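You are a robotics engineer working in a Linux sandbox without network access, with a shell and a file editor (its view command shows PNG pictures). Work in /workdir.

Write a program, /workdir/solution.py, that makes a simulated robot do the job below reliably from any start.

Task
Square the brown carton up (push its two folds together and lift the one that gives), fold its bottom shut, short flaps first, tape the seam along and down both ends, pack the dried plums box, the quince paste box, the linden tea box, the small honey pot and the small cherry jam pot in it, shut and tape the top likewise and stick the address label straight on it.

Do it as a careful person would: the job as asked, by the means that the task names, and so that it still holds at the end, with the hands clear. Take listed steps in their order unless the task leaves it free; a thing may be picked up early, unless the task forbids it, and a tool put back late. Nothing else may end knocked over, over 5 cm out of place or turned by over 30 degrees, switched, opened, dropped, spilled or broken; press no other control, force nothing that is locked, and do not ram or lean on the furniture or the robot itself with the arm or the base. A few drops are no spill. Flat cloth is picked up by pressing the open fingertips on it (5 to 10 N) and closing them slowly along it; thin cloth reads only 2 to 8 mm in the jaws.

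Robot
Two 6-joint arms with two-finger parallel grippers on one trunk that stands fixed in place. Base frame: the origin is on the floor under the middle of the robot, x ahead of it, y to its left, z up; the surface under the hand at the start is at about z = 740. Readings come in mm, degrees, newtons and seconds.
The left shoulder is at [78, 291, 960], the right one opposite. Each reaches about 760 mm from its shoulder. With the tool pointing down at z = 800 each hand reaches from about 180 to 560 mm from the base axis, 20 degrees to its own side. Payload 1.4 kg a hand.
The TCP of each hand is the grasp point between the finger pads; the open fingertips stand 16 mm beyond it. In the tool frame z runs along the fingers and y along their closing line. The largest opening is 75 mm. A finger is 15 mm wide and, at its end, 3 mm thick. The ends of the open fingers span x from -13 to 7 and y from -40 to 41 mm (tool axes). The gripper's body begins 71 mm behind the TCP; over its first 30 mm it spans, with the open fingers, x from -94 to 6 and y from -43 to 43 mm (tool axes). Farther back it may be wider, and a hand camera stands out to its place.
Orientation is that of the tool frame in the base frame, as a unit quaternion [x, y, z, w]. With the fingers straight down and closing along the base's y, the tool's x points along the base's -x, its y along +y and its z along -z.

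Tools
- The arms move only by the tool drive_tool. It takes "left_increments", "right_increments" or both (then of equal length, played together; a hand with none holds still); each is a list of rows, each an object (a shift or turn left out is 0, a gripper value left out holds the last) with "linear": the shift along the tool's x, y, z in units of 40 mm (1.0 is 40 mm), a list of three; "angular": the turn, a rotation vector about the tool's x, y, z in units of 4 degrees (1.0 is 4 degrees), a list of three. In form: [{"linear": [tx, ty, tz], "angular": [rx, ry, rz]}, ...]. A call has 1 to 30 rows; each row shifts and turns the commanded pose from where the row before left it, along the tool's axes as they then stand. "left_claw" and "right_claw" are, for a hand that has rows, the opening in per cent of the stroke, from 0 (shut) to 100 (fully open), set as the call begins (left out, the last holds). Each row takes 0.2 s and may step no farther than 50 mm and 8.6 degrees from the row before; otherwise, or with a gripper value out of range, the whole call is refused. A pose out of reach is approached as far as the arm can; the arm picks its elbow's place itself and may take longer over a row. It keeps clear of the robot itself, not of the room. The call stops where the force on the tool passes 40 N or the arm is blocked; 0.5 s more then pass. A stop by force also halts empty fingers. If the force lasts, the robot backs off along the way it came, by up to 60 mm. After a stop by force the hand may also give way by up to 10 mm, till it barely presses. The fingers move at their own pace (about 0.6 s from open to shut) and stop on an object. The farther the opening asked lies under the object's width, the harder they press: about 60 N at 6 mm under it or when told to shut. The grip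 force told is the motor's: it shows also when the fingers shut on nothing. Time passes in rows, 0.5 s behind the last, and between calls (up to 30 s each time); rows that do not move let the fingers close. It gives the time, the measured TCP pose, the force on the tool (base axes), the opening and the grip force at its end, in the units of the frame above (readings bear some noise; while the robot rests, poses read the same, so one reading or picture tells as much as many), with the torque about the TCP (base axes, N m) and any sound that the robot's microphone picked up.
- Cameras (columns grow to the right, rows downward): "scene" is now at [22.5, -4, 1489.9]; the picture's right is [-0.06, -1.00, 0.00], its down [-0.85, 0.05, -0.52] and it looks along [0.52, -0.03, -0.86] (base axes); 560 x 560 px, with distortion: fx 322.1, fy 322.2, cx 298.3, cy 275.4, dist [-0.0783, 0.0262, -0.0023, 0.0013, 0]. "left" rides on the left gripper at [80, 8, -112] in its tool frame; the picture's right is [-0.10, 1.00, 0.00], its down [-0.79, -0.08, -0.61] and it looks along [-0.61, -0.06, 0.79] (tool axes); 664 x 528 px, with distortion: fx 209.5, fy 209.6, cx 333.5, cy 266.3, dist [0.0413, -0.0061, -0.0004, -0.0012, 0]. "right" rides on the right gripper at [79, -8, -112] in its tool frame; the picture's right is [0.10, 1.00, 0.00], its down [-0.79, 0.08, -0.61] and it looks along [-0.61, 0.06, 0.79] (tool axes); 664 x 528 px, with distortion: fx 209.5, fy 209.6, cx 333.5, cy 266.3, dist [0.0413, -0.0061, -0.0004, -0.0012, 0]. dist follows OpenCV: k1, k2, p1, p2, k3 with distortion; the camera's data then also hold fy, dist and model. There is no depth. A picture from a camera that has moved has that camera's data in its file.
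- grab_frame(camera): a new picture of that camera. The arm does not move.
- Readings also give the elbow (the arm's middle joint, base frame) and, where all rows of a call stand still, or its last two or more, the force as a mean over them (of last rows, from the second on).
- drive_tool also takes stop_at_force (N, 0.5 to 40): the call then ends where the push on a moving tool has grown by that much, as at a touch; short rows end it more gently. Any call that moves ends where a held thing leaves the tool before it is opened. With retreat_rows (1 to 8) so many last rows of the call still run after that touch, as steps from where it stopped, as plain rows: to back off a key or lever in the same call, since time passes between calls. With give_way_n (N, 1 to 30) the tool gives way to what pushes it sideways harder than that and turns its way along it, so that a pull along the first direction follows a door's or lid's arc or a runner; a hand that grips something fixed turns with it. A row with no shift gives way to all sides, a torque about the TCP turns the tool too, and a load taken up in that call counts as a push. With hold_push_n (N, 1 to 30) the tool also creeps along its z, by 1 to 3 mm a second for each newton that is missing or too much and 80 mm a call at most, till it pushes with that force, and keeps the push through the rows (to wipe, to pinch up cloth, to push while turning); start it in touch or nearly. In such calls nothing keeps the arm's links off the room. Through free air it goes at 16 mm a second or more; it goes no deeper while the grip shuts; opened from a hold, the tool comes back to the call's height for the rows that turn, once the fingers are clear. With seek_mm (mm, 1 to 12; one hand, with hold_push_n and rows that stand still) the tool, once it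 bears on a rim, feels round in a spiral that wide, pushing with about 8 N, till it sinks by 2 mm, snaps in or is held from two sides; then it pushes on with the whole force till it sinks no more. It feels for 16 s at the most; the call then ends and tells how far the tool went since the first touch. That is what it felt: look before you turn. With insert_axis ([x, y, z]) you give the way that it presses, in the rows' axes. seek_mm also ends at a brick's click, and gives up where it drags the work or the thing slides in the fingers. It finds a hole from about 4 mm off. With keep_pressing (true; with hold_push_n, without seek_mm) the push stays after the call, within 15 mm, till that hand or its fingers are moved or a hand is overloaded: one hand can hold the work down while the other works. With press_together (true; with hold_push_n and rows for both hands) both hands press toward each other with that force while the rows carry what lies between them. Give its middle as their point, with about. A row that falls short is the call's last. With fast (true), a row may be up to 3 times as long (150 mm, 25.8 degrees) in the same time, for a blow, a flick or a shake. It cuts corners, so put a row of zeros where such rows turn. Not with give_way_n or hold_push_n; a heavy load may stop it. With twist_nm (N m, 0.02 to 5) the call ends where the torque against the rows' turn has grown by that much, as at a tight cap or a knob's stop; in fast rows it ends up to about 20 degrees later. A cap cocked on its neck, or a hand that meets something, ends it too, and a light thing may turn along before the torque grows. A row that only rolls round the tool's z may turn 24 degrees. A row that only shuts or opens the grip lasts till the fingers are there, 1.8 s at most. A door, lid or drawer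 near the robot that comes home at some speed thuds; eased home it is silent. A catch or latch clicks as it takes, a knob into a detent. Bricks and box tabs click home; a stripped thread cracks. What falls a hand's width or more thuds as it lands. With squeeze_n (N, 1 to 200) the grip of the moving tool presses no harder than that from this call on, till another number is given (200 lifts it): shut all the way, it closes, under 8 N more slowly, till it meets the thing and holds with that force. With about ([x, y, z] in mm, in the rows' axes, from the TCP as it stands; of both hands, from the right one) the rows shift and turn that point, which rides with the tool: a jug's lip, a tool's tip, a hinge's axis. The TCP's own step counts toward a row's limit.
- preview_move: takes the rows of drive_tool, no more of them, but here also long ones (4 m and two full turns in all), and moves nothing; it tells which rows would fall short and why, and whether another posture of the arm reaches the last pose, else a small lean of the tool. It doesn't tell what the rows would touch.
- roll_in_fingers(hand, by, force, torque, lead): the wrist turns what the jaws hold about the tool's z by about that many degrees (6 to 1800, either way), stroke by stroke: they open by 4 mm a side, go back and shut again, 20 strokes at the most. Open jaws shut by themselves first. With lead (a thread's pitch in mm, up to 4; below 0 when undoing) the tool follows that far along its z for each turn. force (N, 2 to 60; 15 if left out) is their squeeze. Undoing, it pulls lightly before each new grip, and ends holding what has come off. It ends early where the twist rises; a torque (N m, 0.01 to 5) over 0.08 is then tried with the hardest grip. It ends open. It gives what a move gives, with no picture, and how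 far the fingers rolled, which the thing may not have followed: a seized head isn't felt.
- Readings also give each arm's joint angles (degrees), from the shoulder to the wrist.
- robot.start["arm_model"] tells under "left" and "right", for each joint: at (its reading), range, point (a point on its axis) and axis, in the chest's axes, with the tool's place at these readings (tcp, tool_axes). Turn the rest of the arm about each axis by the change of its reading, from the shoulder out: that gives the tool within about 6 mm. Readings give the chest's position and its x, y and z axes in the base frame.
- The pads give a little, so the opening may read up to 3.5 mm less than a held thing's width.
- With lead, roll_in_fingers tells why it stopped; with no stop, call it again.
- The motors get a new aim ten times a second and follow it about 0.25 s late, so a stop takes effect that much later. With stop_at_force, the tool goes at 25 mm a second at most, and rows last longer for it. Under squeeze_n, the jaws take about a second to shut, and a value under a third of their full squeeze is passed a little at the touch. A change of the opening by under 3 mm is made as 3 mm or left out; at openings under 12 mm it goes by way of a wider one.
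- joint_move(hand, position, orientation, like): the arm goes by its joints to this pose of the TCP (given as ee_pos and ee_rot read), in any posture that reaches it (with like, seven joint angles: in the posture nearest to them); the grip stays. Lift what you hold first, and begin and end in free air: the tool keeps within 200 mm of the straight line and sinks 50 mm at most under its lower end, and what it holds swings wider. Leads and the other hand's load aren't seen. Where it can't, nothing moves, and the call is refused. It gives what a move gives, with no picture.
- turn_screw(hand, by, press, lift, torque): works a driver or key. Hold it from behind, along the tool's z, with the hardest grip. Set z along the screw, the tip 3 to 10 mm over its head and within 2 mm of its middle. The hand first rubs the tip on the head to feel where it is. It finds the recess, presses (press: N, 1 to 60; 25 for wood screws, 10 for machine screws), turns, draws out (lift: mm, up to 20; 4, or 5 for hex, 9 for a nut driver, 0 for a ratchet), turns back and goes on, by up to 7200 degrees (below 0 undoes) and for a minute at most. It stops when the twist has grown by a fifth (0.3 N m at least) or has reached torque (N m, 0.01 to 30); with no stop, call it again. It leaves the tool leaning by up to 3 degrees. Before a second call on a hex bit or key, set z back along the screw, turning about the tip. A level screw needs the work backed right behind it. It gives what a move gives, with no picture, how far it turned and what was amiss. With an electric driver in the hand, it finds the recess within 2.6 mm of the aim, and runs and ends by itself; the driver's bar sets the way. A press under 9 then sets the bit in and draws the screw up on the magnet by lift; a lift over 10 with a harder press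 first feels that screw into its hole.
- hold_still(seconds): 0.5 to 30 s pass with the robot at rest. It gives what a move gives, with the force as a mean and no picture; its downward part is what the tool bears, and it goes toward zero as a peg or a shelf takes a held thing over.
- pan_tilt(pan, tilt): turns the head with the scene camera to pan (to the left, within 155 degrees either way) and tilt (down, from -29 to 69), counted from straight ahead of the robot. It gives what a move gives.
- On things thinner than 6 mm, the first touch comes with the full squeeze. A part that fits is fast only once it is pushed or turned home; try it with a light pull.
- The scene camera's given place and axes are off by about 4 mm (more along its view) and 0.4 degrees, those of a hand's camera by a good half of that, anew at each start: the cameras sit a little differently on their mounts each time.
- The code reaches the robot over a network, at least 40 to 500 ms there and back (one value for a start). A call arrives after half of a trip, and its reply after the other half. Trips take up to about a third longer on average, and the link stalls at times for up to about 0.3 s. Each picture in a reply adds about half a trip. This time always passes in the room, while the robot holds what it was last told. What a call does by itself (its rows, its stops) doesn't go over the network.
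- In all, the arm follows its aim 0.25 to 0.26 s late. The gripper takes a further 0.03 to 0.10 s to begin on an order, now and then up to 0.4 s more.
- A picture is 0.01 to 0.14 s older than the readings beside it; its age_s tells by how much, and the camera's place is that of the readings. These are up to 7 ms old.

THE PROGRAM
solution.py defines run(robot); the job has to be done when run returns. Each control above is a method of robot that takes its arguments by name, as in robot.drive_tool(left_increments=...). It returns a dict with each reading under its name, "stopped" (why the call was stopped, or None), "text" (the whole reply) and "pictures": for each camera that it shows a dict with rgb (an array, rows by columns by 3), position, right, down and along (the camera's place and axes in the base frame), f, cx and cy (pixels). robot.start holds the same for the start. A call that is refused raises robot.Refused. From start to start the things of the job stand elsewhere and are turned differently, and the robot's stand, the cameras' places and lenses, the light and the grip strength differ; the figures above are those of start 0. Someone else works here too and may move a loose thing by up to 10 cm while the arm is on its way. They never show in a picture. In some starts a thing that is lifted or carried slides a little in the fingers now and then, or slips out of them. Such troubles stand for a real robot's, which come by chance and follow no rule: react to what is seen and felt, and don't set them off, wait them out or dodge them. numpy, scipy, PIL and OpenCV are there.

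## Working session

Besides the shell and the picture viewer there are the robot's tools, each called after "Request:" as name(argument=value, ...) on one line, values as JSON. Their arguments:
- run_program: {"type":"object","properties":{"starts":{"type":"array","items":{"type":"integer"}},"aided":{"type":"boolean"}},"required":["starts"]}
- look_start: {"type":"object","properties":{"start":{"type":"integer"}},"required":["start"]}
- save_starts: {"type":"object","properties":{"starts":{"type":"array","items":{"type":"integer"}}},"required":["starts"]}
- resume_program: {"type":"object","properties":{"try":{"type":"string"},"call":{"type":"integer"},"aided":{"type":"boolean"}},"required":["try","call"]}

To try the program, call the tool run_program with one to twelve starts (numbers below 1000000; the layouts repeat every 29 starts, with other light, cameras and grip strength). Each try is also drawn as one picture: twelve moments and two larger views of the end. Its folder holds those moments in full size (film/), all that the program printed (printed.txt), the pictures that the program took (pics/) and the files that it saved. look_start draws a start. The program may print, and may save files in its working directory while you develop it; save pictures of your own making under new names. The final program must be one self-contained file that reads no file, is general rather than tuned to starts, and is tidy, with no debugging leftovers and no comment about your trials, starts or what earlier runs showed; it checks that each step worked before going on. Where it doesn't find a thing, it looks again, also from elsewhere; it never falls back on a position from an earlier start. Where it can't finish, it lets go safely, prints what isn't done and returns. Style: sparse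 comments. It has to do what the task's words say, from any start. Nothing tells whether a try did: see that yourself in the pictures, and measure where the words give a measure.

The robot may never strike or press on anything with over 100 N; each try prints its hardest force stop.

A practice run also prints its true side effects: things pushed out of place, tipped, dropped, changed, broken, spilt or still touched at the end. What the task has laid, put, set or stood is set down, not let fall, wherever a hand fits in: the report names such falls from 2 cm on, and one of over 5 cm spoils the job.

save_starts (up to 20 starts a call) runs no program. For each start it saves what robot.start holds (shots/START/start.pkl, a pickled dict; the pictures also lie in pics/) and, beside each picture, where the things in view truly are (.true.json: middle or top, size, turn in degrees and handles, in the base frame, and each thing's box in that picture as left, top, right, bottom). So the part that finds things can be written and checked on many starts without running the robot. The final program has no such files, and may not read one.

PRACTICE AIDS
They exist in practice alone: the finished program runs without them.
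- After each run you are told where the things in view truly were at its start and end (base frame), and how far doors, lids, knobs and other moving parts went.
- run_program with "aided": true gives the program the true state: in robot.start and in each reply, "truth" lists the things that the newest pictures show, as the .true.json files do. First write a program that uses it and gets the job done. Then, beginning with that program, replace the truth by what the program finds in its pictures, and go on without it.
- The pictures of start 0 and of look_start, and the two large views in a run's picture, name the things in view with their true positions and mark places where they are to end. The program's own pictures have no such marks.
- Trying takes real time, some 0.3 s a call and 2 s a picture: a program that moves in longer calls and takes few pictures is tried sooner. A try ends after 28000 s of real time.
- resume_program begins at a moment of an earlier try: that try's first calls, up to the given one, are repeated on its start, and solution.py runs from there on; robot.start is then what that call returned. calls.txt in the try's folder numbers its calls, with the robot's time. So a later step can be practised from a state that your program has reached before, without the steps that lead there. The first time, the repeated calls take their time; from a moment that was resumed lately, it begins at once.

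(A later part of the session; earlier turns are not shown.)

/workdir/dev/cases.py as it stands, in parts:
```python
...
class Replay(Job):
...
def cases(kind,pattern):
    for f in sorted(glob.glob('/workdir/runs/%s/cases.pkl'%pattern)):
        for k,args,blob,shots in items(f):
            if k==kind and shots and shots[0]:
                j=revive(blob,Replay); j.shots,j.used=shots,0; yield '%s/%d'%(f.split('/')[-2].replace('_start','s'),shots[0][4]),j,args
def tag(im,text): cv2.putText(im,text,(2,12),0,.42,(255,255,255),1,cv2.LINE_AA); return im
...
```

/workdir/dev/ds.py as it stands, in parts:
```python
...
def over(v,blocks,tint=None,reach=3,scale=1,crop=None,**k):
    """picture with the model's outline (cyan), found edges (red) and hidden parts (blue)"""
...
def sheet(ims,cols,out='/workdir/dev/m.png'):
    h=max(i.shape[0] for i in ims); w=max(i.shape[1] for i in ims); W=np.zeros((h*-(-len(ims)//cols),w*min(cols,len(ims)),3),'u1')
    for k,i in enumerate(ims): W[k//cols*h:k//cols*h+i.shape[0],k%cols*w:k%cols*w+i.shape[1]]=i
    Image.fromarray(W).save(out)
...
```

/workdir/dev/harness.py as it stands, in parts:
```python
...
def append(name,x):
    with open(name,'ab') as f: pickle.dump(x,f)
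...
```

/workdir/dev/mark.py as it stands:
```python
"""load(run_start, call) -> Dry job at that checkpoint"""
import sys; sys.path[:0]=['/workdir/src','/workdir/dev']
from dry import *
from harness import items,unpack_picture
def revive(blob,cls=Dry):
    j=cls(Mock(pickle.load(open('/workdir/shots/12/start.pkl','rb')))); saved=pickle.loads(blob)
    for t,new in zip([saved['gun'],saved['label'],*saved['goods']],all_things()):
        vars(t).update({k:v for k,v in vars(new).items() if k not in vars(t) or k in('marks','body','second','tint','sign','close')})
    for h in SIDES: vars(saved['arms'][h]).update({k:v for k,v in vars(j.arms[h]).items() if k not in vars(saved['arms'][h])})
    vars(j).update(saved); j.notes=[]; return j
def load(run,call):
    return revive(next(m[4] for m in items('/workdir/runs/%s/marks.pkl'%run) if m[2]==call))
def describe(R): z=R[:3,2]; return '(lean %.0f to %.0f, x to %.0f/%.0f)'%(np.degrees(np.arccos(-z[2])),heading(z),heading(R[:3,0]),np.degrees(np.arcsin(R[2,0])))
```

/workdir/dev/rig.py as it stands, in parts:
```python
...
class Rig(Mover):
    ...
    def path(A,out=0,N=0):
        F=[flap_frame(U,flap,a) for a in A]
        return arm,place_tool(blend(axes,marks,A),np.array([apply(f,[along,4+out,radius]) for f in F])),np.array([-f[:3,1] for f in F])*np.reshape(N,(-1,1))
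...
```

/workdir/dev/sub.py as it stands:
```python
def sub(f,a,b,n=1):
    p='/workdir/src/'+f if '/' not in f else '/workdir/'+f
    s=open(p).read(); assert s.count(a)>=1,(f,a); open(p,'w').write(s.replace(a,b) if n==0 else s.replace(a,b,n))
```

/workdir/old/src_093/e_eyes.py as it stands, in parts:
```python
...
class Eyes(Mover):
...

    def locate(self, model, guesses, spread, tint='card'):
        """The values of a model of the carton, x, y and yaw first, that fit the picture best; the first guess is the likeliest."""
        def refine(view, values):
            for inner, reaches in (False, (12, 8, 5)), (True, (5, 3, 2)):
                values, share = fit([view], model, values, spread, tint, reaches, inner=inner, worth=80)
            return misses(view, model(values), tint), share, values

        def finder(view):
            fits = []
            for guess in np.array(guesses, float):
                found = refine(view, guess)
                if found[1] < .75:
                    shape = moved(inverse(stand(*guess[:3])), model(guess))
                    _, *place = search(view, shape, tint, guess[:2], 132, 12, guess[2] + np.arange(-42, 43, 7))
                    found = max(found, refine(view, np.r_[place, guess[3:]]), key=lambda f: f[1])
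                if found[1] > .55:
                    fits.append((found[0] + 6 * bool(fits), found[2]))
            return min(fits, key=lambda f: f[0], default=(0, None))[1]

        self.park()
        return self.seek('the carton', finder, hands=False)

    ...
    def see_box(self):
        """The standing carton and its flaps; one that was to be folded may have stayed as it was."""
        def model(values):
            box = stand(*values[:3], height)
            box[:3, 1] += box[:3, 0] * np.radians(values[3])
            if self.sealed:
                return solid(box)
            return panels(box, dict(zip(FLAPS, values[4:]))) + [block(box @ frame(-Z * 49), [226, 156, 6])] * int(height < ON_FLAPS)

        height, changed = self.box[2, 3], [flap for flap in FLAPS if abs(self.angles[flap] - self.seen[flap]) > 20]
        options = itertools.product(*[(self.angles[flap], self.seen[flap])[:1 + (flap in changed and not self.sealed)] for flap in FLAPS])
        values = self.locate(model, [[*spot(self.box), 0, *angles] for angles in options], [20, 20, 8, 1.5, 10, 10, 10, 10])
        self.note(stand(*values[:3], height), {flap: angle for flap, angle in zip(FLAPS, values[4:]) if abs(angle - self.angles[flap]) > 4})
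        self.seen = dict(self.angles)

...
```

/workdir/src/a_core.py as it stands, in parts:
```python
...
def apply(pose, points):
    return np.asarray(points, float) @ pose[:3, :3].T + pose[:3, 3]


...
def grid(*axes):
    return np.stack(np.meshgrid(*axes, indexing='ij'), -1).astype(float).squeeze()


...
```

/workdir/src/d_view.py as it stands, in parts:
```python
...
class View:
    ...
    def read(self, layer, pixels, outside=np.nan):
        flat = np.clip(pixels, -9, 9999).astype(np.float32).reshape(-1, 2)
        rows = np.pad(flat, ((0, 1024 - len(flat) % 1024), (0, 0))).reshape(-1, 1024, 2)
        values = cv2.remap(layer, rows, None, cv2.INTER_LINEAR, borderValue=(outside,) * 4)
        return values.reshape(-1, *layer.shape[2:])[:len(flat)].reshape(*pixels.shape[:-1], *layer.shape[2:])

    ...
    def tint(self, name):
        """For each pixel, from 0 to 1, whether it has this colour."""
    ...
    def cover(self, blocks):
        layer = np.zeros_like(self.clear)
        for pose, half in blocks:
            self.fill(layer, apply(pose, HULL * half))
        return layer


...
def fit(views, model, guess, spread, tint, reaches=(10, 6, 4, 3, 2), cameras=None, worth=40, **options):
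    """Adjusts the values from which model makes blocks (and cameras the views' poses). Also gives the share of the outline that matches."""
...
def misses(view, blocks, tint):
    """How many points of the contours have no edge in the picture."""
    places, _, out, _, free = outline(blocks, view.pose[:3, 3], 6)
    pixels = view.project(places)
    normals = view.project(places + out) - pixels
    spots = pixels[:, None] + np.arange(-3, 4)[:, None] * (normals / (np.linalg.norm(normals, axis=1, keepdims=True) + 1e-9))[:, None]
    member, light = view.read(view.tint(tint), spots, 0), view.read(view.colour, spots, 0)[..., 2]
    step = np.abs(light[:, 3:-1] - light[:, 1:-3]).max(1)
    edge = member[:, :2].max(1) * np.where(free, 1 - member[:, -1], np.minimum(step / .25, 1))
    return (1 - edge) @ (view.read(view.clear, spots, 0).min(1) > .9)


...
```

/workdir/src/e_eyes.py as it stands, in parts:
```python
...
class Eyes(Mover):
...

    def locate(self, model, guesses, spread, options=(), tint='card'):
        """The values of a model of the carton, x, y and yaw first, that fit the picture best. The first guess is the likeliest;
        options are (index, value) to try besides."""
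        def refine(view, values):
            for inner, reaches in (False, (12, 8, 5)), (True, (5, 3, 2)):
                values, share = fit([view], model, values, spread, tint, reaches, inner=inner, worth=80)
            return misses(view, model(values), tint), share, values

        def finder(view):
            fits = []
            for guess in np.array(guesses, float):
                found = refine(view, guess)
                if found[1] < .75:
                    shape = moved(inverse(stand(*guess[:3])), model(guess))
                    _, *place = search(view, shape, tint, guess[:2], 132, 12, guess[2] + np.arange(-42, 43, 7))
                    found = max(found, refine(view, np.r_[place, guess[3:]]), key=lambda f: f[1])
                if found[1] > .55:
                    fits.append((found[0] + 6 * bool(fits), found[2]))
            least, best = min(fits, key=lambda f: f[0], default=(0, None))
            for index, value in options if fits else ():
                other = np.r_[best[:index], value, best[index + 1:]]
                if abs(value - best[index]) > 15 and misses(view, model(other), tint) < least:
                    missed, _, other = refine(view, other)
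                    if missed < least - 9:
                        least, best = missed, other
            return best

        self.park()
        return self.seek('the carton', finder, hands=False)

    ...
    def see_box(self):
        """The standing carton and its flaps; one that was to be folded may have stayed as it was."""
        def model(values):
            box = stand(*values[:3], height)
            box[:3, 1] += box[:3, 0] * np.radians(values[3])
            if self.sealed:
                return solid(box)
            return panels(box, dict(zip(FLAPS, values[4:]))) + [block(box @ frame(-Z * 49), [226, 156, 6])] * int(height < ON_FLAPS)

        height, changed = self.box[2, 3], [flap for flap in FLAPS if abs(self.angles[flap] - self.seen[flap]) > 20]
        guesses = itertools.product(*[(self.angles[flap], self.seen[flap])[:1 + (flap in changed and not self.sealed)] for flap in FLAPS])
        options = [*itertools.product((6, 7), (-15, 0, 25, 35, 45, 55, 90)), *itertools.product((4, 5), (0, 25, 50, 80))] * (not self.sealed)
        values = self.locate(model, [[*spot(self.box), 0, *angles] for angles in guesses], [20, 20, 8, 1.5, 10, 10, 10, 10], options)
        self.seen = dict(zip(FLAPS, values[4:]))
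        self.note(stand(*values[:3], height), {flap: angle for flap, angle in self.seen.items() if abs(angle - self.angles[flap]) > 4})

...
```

```bash
cd /workdir; cat /tmp/a.py; cat dev/cases.py | head -50; cat dev/sub.py; cat dev/dry.py; cat dev/spy.py
```

```text
import sys; sys.path[:0]=['/workdir/src','/workdir/dev']
from cases import *
import e_eyes
L=Job.locate; raw=[]
def spy(s,m,g,sp,o=()):
    u=s.used; raw.append(L(s,m,g,sp)); s.used=u; t=time.time(); raw.append(L(s,m,g,sp,o)); raw.append(time.time()-t); return raw[-2]
Replay.locate=spy; n=0; T=0
for name,j,args in cases('box','093_*'):
    if j.sealed: continue
    try: j.see_box()
    except (Out,Trouble): print(name,'NOT FOUND'); continue
    n+=1; T+=raw[-1]
    if np.abs(raw[-2]-raw[-3]).max()>5: print(name,raw[-3][4:],'->',raw[-2][4:])
print(n,T/n)
"""replay perception cases: python3 dev/cases.py KIND RUNGLOB [-o] ; overlays -> dev/m.png"""
import sys; sys.path[:0]=['/workdir/src','/workdir/dev']
from mark import *
from ds import over,sheet
class Out(Exception): pass
class Replay(Job):
    def park(s,*a): pass
    def wait(s,t): pass
    def travel(s,*a,**k): pass
    def take(s,r): return r
    def look(s,c='scene'):
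        own=[x for x in s.shots if x[0]==c]
        if s.used>=len(own): raise Out
        c,p,R,s.now,n=own[s.used]; s.used+=1
        for h,a in s.arms.items(): a.read_q,a.read_pose,a.width=R[h]
        s.robot.grab_frame=lambda camera:{'pictures':{camera:unpack_picture(p)}}; s.scene=(None,None)
        s.view=super().look(c); return s.view
def cases(kind,pattern):
    for f in sorted(glob.glob('/workdir/runs/%s/cases.pkl'%pattern)):
        for k,args,blob,shots in items(f):
            if k==kind and shots and shots[0]:
                j=revive(blob,Replay); j.shots,j.used=shots,0; yield '%s/%d'%(f.split('/')[-2].replace('_start','s'),shots[0][4]),j,args
def tag(im,text): cv2.putText(im,text,(2,12),0,.42,(255,255,255),1,cv2.LINE_AA); return im
if __name__=='__main__':
    ims=[]
    for name,j,args in cases('box',sys.argv[1]):
        want=[round(j.angles[f]) for f in FLAPS]; t=time.time()
        try: j.see_box()
        except (Out,Trouble): print(name,'NOT FOUND'); continue
        got=[round(j.angles[f]) for f in FLAPS]; w=j.now.get('brown carton'); e=''
        if w: p=apply(inverse(j.box),w['centre']); e=np.array([p[0],abs(p[1])-HALF[1],wrap(w['yaw']-spot(j.box)[2],180)]).round(1)
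        print(name,spot(j.box),want,'->',got,'err',e,'%.1fs'%(time.time()-t))
        ims.append(tag(over(j.view,panels(j.box,j.angles),crop=240),name))
    sheet(ims[-24:],6)
def sub(f,a,b,n=1):
    p='/workdir/src/'+f if '/' not in f else '/workdir/'+f
    s=open(p).read(); assert s.count(a)>=1,(f,a); open(p,'w').write(s.replace(a,b) if n==0 else s.replace(a,b,n))
"""offline run of the whole job with perfect perception: python3 dev/dry.py LAYOUT... [-v] [-s FIRSTSTEP]"""
import sys,os,pickle,glob,time,traceback,copy; sys.path[:0]=['/workdir/src','/workdir/dev']
from j_job import *
from lay import layout
np.set_printoptions(precision=0,suppress=True,linewidth=200)
V='-v' in sys.argv; UNTIL=sys.argv[sys.argv.index('-u')+1] if '-u' in sys.argv else None
class Mock:
    class Refused(Exception): pass
    def __init__(s,st): s.start=st; s.r=dict(st,stopped=None,text=''); s.rows=0; s.calls=0
    def drive_tool(s,**k): s.rows+=len(k.get('left_increments') or k['right_increments'])+4; s.calls+=1; return s.r
    def hold_still(s,**k): return s.r
    preview_move=joint_move=pan_tilt=hold_still
class Dry(Job):
    notes=None
    def say(s,*a): s.notes.append(' '.join(str(x) for x in a))
    def take(s,r):
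        for a in s.arms.values(): a.read_q=a.aim-a.slack(a.aim); a.read_pose=a.nominal(a.read_q)
        return r
    def settle(s,*a,**k): pass
    def look(s,c='scene'): return None
    def find(s,v,t): return None
    def see(s,*t): s.park()
    def confirm(s,*a): pass
    def see_tube(s): s.park(); s.blocks['carton']=tube(s.base,s.opening)
    def see_box(s): s.park(); s.seen=dict(s.angles); s.note(s.box)
    def check_held(s,a,last=None): a.width=a.thing.size[1]
    def felt(s,box,*a): return box
    def inspect_gun(s): pass
    def inspect_label(s,p): return p
    def check_label(s): s.say('label',s.labelled[:2,3],heading(s.labelled[:3,0])); return True
    def roll(s,*a,**k): super().roll(*a,**k); s.sounds.append('rip')
    def grip(s,a,mm,**k): a.width=2.6 if mm==0 and a.width in(PINCH_WIDTH,74) else mm; s.robot.rows+=8; return 2.6 if mm==0 else mm
    def survey(s): s.park(); return True
    def drive(s,paths,leads=None,**k):
        n=max(map(len,paths.values())); Q={a:np.array(padded(paths.get(a,[a.aim]),n)) for a in s.arms.values()}
        o=['%s self %.0f'%(a.side,d) for a in paths for d in[s.self_room(a,Q[a]+np.array(padded((leads or {}).get(a,[a.lead]),n))).min()] if d<-1]
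        d=ball_distance(*[a.balls(q) for a,q in Q.items()]).min(); o+=['arms %.0f'%d]*int(d<28)
        for a in paths:
            b=a.balls(Q[a])
            o+=['%s %s %.0f'%(a.side,nm,d) for nm,bl in s.blocks.items() if bl and nm not in('carton','table') and nm not in s.skip for d in [min(box_distance(b,*x).min() for x in bl)] if d<1]
        if o: s.say('!',[f.name for f in traceback.extract_stack() if 'src' in f.filename and 'motion' not in f.filename][-1],*o)
        return super().drive(paths,leads,**k)
    skip=()
    def reach(s,arm,pose,o,mm=55,thing=None):
        s.skip=(thing.name,) if thing else ()
        return super().reach(arm,pose,o,mm,thing)
    def put_down(s,arm,pose):
        s.skip=(arm.thing.name,); s.say('put',spot(pose)); super().put_down(arm,pose)
    def carry(s,p): s.say('carry',p[-1]); super().carry(p)
    def drag(s,h,p,*a,**k): s.skip=k.get('ignore',()); r=super().drag(h,p,*a,**k); s.say('drag',spot(r)); return r
    def ready(s,plan,*a):
        r=super().ready(plan,*a); s.say('r=%.0f'%plan(s.box)[0]); return r
    def let_go(s):
        e=sys.exc_info(); s.say('TROUBLE',e[1],[(f.name,f.lineno) for f in traceback.extract_tb(e[2])[1:]]); raise StopIteration
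def world(n):
    """start, table, leaflet, flat, poses"""
    f='/workdir/dev/worlds/%d.pkl'%n
    return pickle.load(open(f,'rb'))
def make(n,seed=0):
    st,table,leaflet,flat,poses=world(n); j=Dry(Mock(st)); j.notes=[]
    for a in j.arms.values(): a.offset=np.array([0,-.3,1.3,-1.1,.5,5.]); a.reset()
    j.table,j.leaflet=table,leaflet; j.blocks['table']=[block(table[0]@frame(-Z*50),[*table[1][:2]*2,100])]
    j.blocks['leaflet']=moved(leaflet,[(LEAFLET[0][0]@frame([30,0,0]),LEAFLET[0][1]+[30,0,0])]); j.base=flat@LOWER_WALL; j.blocks['carton']=tube(j.base,2)
    for t in(j.gun,j.label,*j.goods): j.place(t,poses[t.name])
    return j
def go(n,until=None):
    j=make(n); t00=time.time(); out=[]
    for name,*step in j.steps():
        if until and name.startswith(until): return j
        if UNTIL and name.startswith(UNTIL): break
        j.notes=[]; t=time.time(); r=j.robot.rows; ok=True
        try: j.attempt(*step)
        except StopIteration: ok=False
        except Trouble as e: j.say('FAILED',e); ok=False
        bad=any(x[0] in'!TF' or (x[:2]=='r=' and float(x[2:])<5) for x in j.notes)
        if V or bad: out.append('  %-40s %4.0fs cpu %4.0fs  %s'%(name,(j.robot.rows-r)*.2,time.time()-t,'; '.join(dict.fromkeys(j.notes))))
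        if not ok: break
    if out or V: print('%d: %s sim %.0fs cpu %.0fs calls %d'%(n,'ok' if ok else 'FAIL',j.robot.rows*.2,time.time()-t00,j.robot.calls),*out,sep='\n',flush=True); return j
if __name__=='__main__':
    L=[int(a) for a in sys.argv[1:] if a.isdigit()] or sorted(int(os.path.basename(f)[:-4]) for f in glob.glob('/workdir/dev/worlds/*.pkl'))
    if len(L)==1: go(L[0])
    else:
        from multiprocessing import Pool
        def one(n): go(n)
        with Pool(2) as p: p.map(one,L,1)
"""dev harness: logging, truth, shots, checkpoints and resume"""
import sys,pickle,glob,traceback,time,os; sys.path[:0]=['/workdir/src','/workdir/dev']
import numpy as np,cv2
np.set_printoptions(precision=1,suppress=True,linewidth=190)
LOG=None
def log(*a):
    global LOG
    LOG=LOG or open('log.txt','w'); print(*a,file=LOG,flush=True)
class Spy:
    def __init__(s,robot): s.real=robot; s.start=robot.start; s.Refused=robot.Refused; s.n=0; s.truth={}; s.last=robot.start; s.time=robot.start['time']; s.see(robot.start)
    def see(s,r): s.truth.update({t['name']:t for t in r.get('truth') or []})
    def __getattr__(s,name):
        def call(**k):
            r=getattr(s.real,name)(**k); s.n+=1; s.last=r; s.time=r.get('time',s.time)
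            if name not in('preview_move','grab_frame'):
                extra=[l for l in r['text'].split('\n') if l and not l.startswith(('left_','right_','time','chest','head','left joints','right joints','stops so far'))]
                extra=[l for l in extra if 'rip' not in l or 'snap' in l]
                if extra: log('   TEXT',s.n,*[e[:150] for e in extra])
            return r
        return call
def pack_picture(p): return dict(p,rgb=cv2.imencode('.png',np.asarray(p['rgb']))[1])
def unpack_picture(p): return dict(p,rgb=cv2.imdecode(p['rgb'],1))
```

```bash
cd /workdir; export OMP_NUM_THREADS=1 OPENBLAS_NUM_THREADS=1; cat > /tmp/e.py <<'EOF'
import sys; sys.path[:0]=['/workdir/dev']
from sub import sub
sub('d_view.py','''    """How many points of the contours have no edge in the picture."""''','''    """How many points of the contours have no edge in the picture, and how much of the colour near by is unexplained."""''')
sub('d_view.py','''    return (1 - edge) @ (view.read(view.clear, spots, 0).min(1) > .9)''','''    cover = view.cover(blocks)
    strays = view.tint(tint) * (cv2.dilate(cover, np.ones((61, 61))) - cover) + view.tint('table') * cover
    return (1 - edge) @ (view.read(view.clear, spots, 0).min(1) > .9) + (strays * view.clear).sum() / 30''')
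sub('e_eyes.py','''spread, options=(), tint='card'):
        """The values of a model of the carton, x, y and yaw first, that fit the picture best. The first guess is the likeliest;
        options are (index, value) to try besides."""''','''spread, tint='card'):
        """The values of a model of the carton, x, y and yaw first, that fit the picture best. The first guess is the likeliest."""''')
s=open('src/e_eyes.py').read(); a=s.index("            least, best = min(fits"); b=s.index("            return best\n")+len("            return best\n")
s=s[:a]+"            return min(fits, key=lambda f: f[0], default=(0, None))[1]\n"+s[b:]
open('src/e_eyes.py','w').write(s)
sub('e_eyes.py','''        options = [*itertools.product((6, 7), (-15, 0, 25, 35, 45, 55, 90)), *itertools.product((4, 5), (0, 25, 50, 80))] * (not self.sealed)
''','')
sub('e_eyes.py',', 10, 10], options)',', 10, 10])')
EOF
python3 /tmp/e.py
cat > /tmp/a.py <<'EOF'
import sys; sys.path[:0]=['/workdir/src','/workdir/dev']
from cases import *
import e_eyes,collections
L=Job.locate; last={}
def spy(s,m,g,sp):
    v=L(s,m,g,sp); last.update(m=m,v=v,sp=sp); return v
Replay.locate=spy; D=collections.defaultdict(list)
for name,j,args in cases('box','093_*'):
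    if j.sealed: continue
    try: j.see_box()
    except (Out,Trouble): print(name,'NOT FOUND'); continue
    m,v,sp=last['m'],last['v'],last['sp']; base=misses(j.view,m(v),'card'); a=v[4:]
    alts=[]
    if max(a[2:])<20: alts.append(('short',np.r_[v[:4],[0,0] if a[0]>40 else [78,78],a[2:]]))
    if a[0]>40:
        if max(a[2:])<20: alts.append(('near',np.r_[v[:6],40,a[3]]))
        elif a[3]<20: alts+= [('near',np.r_[v[:6],0,a[3]]),('far',np.r_[v[:7],40])]
        elif a[3]<70: alts+=[('far',np.r_[v[:7],0]),('shut',np.r_[v[:4],90,90,90,90])]
        else: alts+=[('shut',np.r_[v[:6],48,48])]
    for k,w in alts:
        for inner,re in (False,(12,8,5)),(True,(5,3,2)): w,sh=fit([j.view],m,w,sp,'card',re,inner=inner,worth=80)
        if np.abs(w-v)[4:].max()<12 or sh<.55: D[k].append(999); continue
        d=misses(j.view,m(w),'card')-base; D[k].append(d)
        if d<10: print(name,k,a.round(),'alt',w[4:].round(),'%.0f base %.0f'%(d,base))
for k in D: print(k,len(D[k]),np.sort(D[k]).round()[:14])
EOF
time python3 /tmp/a.py
```

```text
093s0/379 shut [86. 87. 29. 42.] alt [90. 90. 90. 89.] -9 base 74
093s0/381 shut [86. 88. 29. 42.] alt [90. 90. 90. 87.] 6 base 82
093s24/417 shut [87. 86. 31. 39.] alt [90. 91. 90. 91.] 5 base 52
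093s24/419 shut [87. 87. 31. 39.] alt [ 90.  91. 101.  95.] 8 base 51
093s25/430 far [88. 86. 29.  0.] alt [89. 86. 31. 46.] -123 base 161
093s25/456 far [88. 86. 28.  0.] alt [89. 86. 31. 46.] -122 base 161
093s27/354 shut [85. 85. 28. 41.] alt [90. 90. 90. 91.] -22 base 50
093s27/356 shut [85. 85. 28. 40.] alt [90. 90. 90. 90.] -30 base 58
093s27/833 far [86. 86. 32.  0.] alt [86. 86. 32. 42.] -87 base 140
093s27/857 far [86. 85. 32.  0.] alt [86. 85. 32. 42.] -83 base 139
093s27/879 far [86. 85. 32.  0.] alt [86. 85. 32. 42.] -85 base 138
093s27/904 far [86. 86. 32.  0.] alt [86. 86. 32. 42.] -87 base 138
093s27/926 far [86. 85. 32.  0.] alt [86. 85. 32. 43.] -98 base 139
093s28/358 shut [86. 87. 29. 42.] alt [90. 90. 90. 92.] -27 base 71
093s28/360 shut [86. 88. 29. 41.] alt [90. 90. 90. 92.] -29 base 72
093s5/431 shut [85. 87. 28. 40.] alt [90. 90. 83. 83.] 2 base 50
093s5/563 shut [89. 87. 45. 29.] alt [90. 92. 88. 93.] -35 base 86
093s5/675 shut [88. 88. 50. 29.] alt [90. 92. 83. 91.] -42 base 87
short 95 [27. 29. 34. 35. 35. 36. 36. 37. 37. 38. 38. 38. 40. 40.]
near 49 [25. 29. 33. 34. 35. 36. 36. 36. 37. 38. 38. 39. 39. 40.]
far 56 [-123. -122.  -98.  -87.  -87.  -85.  -83.   10.   11.   13.   13.   14.   15.   24.]
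shut 31 [-42. -35. -30. -29. -27. -22.  -9.   2.   5.   6.   8.  16.  17.  19.]
real	1m32.992s
user	1m22.652s
sys	0m0.980s
```

```bash
cd /workdir; export OMP_NUM_THREADS=1 OPENBLAS_NUM_THREADS=1; cat > /tmp/a.py <<'EOF'
import sys; sys.path[:0]=['/workdir/src','/workdir/dev']
from cases import *
import e_eyes,collections
L=Job.locate; last={}; ims=[]
def spy(s,m,g,sp):
    v=L(s,m,g,sp); last.update(m=m,v=v,sp=sp); return v
Replay.locate=spy
for name,j,args in cases('box','093_*'):
    if j.sealed or j.angles[(0,-1)]<20: continue
    try: j.see_box()
    except (Out,Trouble): print(name,'NOT FOUND'); continue
    m,v,sp=last['m'],last['v'],last['sp']; a=v[4:]; o=[]
    for w in (np.r_[v[:6],a[2:]] if a[3]<70 else np.r_[v[:6],48,48]),np.r_[v[:4],90,90,90,90]:
        for inner,re in (False,(12,8,5)),(True,(5,3,2)): w,sh=fit([j.view],m,w,sp,'card',re,inner=inner,worth=80)
        o+=[(w[:3]-v[:3]).round(),w[6:].round(),'sh %.2f miss %.0f |'%(sh,misses(j.view,m(w),'card'))]
        if name in('093s27/354','093s5/563','093s28/358') or a[3]>70 and len(ims)<12: ims.append(tag(over(j.view,m(w),crop=240),name))
    print(name,a.round(),*o)
sheet(ims[:12],4)
EOF
time python3 /tmp/a.py
```

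```text
093s0/379 [86. 87. 29. 42.] [ 0. -0.  0.] [29. 42.] sh 0.85 miss 73 | [ 0. -0.  0.] [90. 89.] sh 0.83 miss 65 |
093s0/381 [86. 88. 29. 42.] [-0. -0.  0.] [29. 42.] sh 0.87 miss 90 | [ 1. -0. -0.] [90. 87.] sh 0.84 miss 88 |
093s0/405 [89. 88. 31. 41.] [-0.  0. -0.] [31. 41.] sh 0.95 miss 48 | [0. 0. 0.] [87. 86.] sh 0.89 miss 120 |
093s0/524 [90. 93. 90. 90.] [-0.  0. -0.] [50. 60.] sh 0.80 miss 157 | [ 0.  0. -0.] [90. 90.] sh 0.92 miss 79 |
093s24/417 [87. 86. 31. 39.] [-0.  0. -0.] [31. 39.] sh 0.91 miss 51 | [ 0.  0. -0.] [90. 91.] sh 0.87 miss 57 |
093s24/419 [87. 87. 31. 39.] [-0.  0. -0.] [31. 39.] sh 0.92 miss 51 | [ 0.  0. -0.] [101.  95.] sh 0.86 miss 59 |
093s24/442 [86. 87. 31. 40.] [-0.  0. -0.] [31. 40.] sh 0.94 miss 40 | [ 0.  0. -0.] [105.  86.] sh 0.87 miss 69 |
093s24/507 [88. 85. 40. 35.] [-1.  0.  0.] [40. 35.] sh 0.93 miss 33 | [-0.  0.  0.] [99. 89.] sh 0.89 miss 49 |
093s24/526 [90. 89. 40. 36.] [-0.  0. -0.] [40. 36.] sh 0.93 miss 35 | [0. 0. 0.] [101.  92.] sh 0.87 miss 56 |
093s24/533 [89. 89. 41. 36.] [-0.  0. -0.] [40. 36.] sh 0.93 miss 38 | [0. 0. 0.] [102.  91.] sh 0.87 miss 60 |
093s24/540 [90. 89. 40. 36.] [-0.  0. -0.] [40. 36.] sh 0.94 miss 37 | [0. 0. 0.] [101.  93.] sh 0.87 miss 56 |
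093s24/547 [90. 89. 40. 36.] [-0.  0. -0.] [40. 36.] sh 0.94 miss 34 | [0. 0. 0.] [101.  92.] sh 0.87 miss 56 |
093s24/554 [89. 89. 40. 36.] [-0.  0. -0.] [40. 36.] sh 0.94 miss 36 | [ 0. -0.  0.] [101.  92.] sh 0.86 miss 56 |
093s27/354 [85. 85. 28. 41.] [-0.  0.  0.] [28. 42.] sh 0.89 miss 46 | [-0.  0.  0.] [90. 91.] sh 0.88 miss 28 |
093s27/356 [85. 85. 28. 40.] [-0.  0.  0.] [28. 41.] sh 0.89 miss 47 | [0. 0. 0.] [90. 90.] sh 0.88 miss 28 |
093s27/379 [85. 86. 27. 38.] [-0.  0. -0.] [27. 38.] sh 0.91 miss 57 | [-0.  0. -0.] [110.  88.] sh 0.86 miss 90 |
093s27/497 [90. 91. 86. 90.] [-0.  0. -0.] [50. 41.] sh 0.85 miss 164 | [ 0.  0. -0.] [86. 90.] sh 0.93 miss 85 |
093s28/358 [86. 87. 29. 42.] [-0. -0.  0.] [29. 43.] sh 0.91 miss 73 | [-0. -0.  0.] [90. 92.] sh 0.93 miss 44 |
093s28/360 [86. 88. 29. 41.] [-0. -0.  0.] [30. 42.] sh 0.91 miss 71 | [-0. -0.  0.] [90. 92.] sh 0.91 miss 43 |
093s28/382 [87. 87. 28. 39.] [-0.  0. -0.] [28. 39.] sh 0.91 miss 56 | [ 0. -0. -0.] [98. 93.] sh 0.85 miss 73 |
093s28/497 [90. 92. 85. 95.] [-0.  0. -0.] [49. 61.] sh 0.82 miss 159 | [-0.  0. -0.] [85. 95.] sh 0.92 miss 83 |
093s5/431 [85. 87. 28. 40.] [ 0. -0.  0.] [27. 40.] sh 0.90 miss 49 | [ 4. -1. -0.] [83. 83.] sh 0.90 miss 52 |
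093s5/433 [85. 87. 28. 40.] [-0. -0.  0.] [27. 40.] sh 0.91 miss 51 | [ 4. -1.  0.] [83. 83.] sh 0.91 miss 80 |
093s5/454 [88. 88. 28. 40.] [-0.  0. -0.] [28. 40.] sh 0.93 miss 42 | [-0.  0. -0.] [88. 93.] sh 0.89 miss 79 |
093s5/544 [90. 88. 45. 29.] [ 0.  0. -0.] [45. 29.] sh 0.90 miss 39 | [ 0. -0. -0.] [90. 90.] sh 0.87 miss 69 |
093s5/563 [89. 87. 45. 29.] [-0.  0. -0.] [45. 29.] sh 0.88 miss 86 | [ 0. -0.  0.] [88. 93.] sh 0.89 miss 51 |
093s5/651 [87. 87. 49. 30.] [ 0. -0. -0.] [49. 30.] sh 0.93 miss 54 | [-1. -1.  1.] [90. 90.] sh 0.68 miss 130 |
093s5/675 [88. 88. 50. 29.] [ 0.  0. -0.] [50. 29.] sh 0.91 miss 87 | [ 0. -0.  0.] [83. 91.] sh 0.95 miss 45 |
093s5/752 [87. 87. 50. 36.] [ 0.  0. -0.] [50. 36.] sh 0.92 miss 49 | [ 7.  2. -2.] [85. 84.] sh 0.81 miss 68 |
093s5/774 [89. 88. 49. 37.] [-0.  0. -0.] [49. 37.] sh 0.93 miss 33 | [ 0. -0.  0.] [92. 92.] sh 0.89 miss 55 |
093s5/896 [90. 92. 85. 91.] [ 0. -0. -0.] [47. 59.] sh 0.80 miss 151 | [ 0. -0.  0.] [85. 91.] sh 0.93 miss 64 |
real	0m32.552s
user	0m25.350s
sys	0m0.393s
```

View /workdir/dev/m.png

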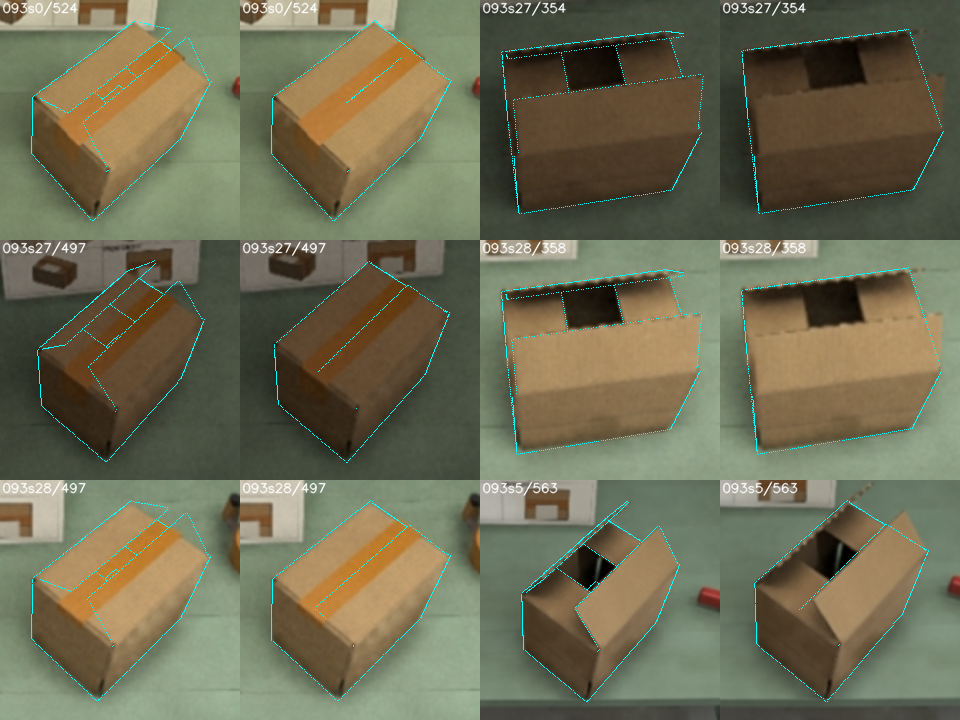

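```bash
cd /workdir; export OMP_NUM_THREADS=1 OPENBLAS_NUM_THREADS=1; cat > /tmp/a.py <<'EOF'
import sys; sys.path[:0]=['/workdir/src','/workdir/dev']
from cases import *
np.set_printoptions(precision=2,suppress=True,linewidth=200); seen=set()
for name,j,args in cases('box','09[1-3]_*'):
    if j.angles[(0,-1)]<70 and name not in('093s27/354','093s5/563','093s28/358'): continue
    key=name.split('/')[0],j.box[2,3]
    if key in seen and j.angles[(0,-1)]>70: continue
    if j.angles[(0,-1)]>70: seen.add(key)
    try: j.see_box()
    except (Out,Trouble): print(name,'NOT FOUND'); continue
    v=j.view; c=v.at(v.colour,apply(j.box,grid(np.linspace(-100,100,11),np.arange(-54,55,6),OUTSIDE[2])))
    o=(c[...,0]-c[...,1]); o-=np.median(o[:,[0,1,2,-3,-2,-1]])
    print(name,'across',(np.median(o,0)*100).round().astype(int),'along',(o[:,[8,10]].min(1)*100).round().astype(int))
    w=v.at(v.colour,apply(j.box,grid(-OUTSIDE[0],np.arange(-54,55,6),OUTSIDE[2]-np.arange(4,70,6)))); w=w[...,0]-w[...,1]; w-=np.median(w[[0,1,2,-3,-2,-1]])
    print('      wall',(w[7:12].mean(0)*100).round().astype(int))
EOF
time python3 /tmp/a.py
```

```text
091s12/976 across [ 0  0 -1  0  2 24 62 74 73 69 62 60 58 29  3  0  1  0  0] along [72 76 79 74 71 61 53 55 58 54 45]
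      wall [28 62 73 74 72 68 64 58 52 46 41]
092s12/979 across [ 0  0  0 -1  3 27 64 75 68 67 59 60 53 25  3  0  0  0  0] along [77 77 80 82 70 59 51 52 56 54 46]
      wall [32 66 77 75 71 67 64 59 55 48 42]
093s0/524 across [ 0  0  1  1  2 25 50 54 55 52 50 51 50 25  1  0  0  0  0] along [81 75 61 54 53 50 50 43 46 46 42]
      wall [56 78 83 81 79 75 70 65 58 50 45]
093s27/354 across [ 1  0  1  1  1  1  2  2  2 -1 -2  0  0 -1  0 -1  0  0 -1] along [-4  0  0 -8  0 -2 -7 -2 -4 -2 -2]
      wall [-10  -4  -2   0   0   1   1   2   2   2   2]
093s27/497 across [ 1  1  0  0  3 30 69 77 78 73 64 66 65 31  2  1  0 -1 -1] along [91 83 88 91 85 64 60 56 51 58 47]
      wall [43 81 94 92 86 85 78 72 66 60 55]
093s28/358 across [ 4  3  2  4  2  2  0  0  1 -3 -2 -1 -1 -1 -1 -1  0  0 -1] along [-5 -4 -2 -3 -3 -2 -2 -2 -2 -2 -1]
      wall [-11  -4  -2  -1   0   0   0   0   1   2   1]
093s28/497 across [ 2  1  1  1  4 28 70 79 81 80 79 78 74 37  3 -1 -1  0  0] along [77 80 80 81 83 79 71 62 61 58 59]
      wall [29 68 79 79 77 74 69 64 59 54 48]
093s5/563 across [ 1  1  2  2  3  4  0  0  0  5 -3 -1 -1 -1 -1 -1 -1 -1 -2] along [ -3  -1  -1  -3  -7 -31 -33  -7  -5   0   4]
      wall [-18  -5  -1   0   1   1   1   0   0   0   0]
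093s5/896 across [ 1  1  1  1  3 25 50 50 54 51 50 52 51 25  1  0 -1 -1 -1] along [80 74 66 57 53 50 49 45 43 42 39]
      wall [41 78 82 81 79 75 70 64 59 52 47]
real	0m15.599s
user	0m8.465s
sys	0m0.393s
```

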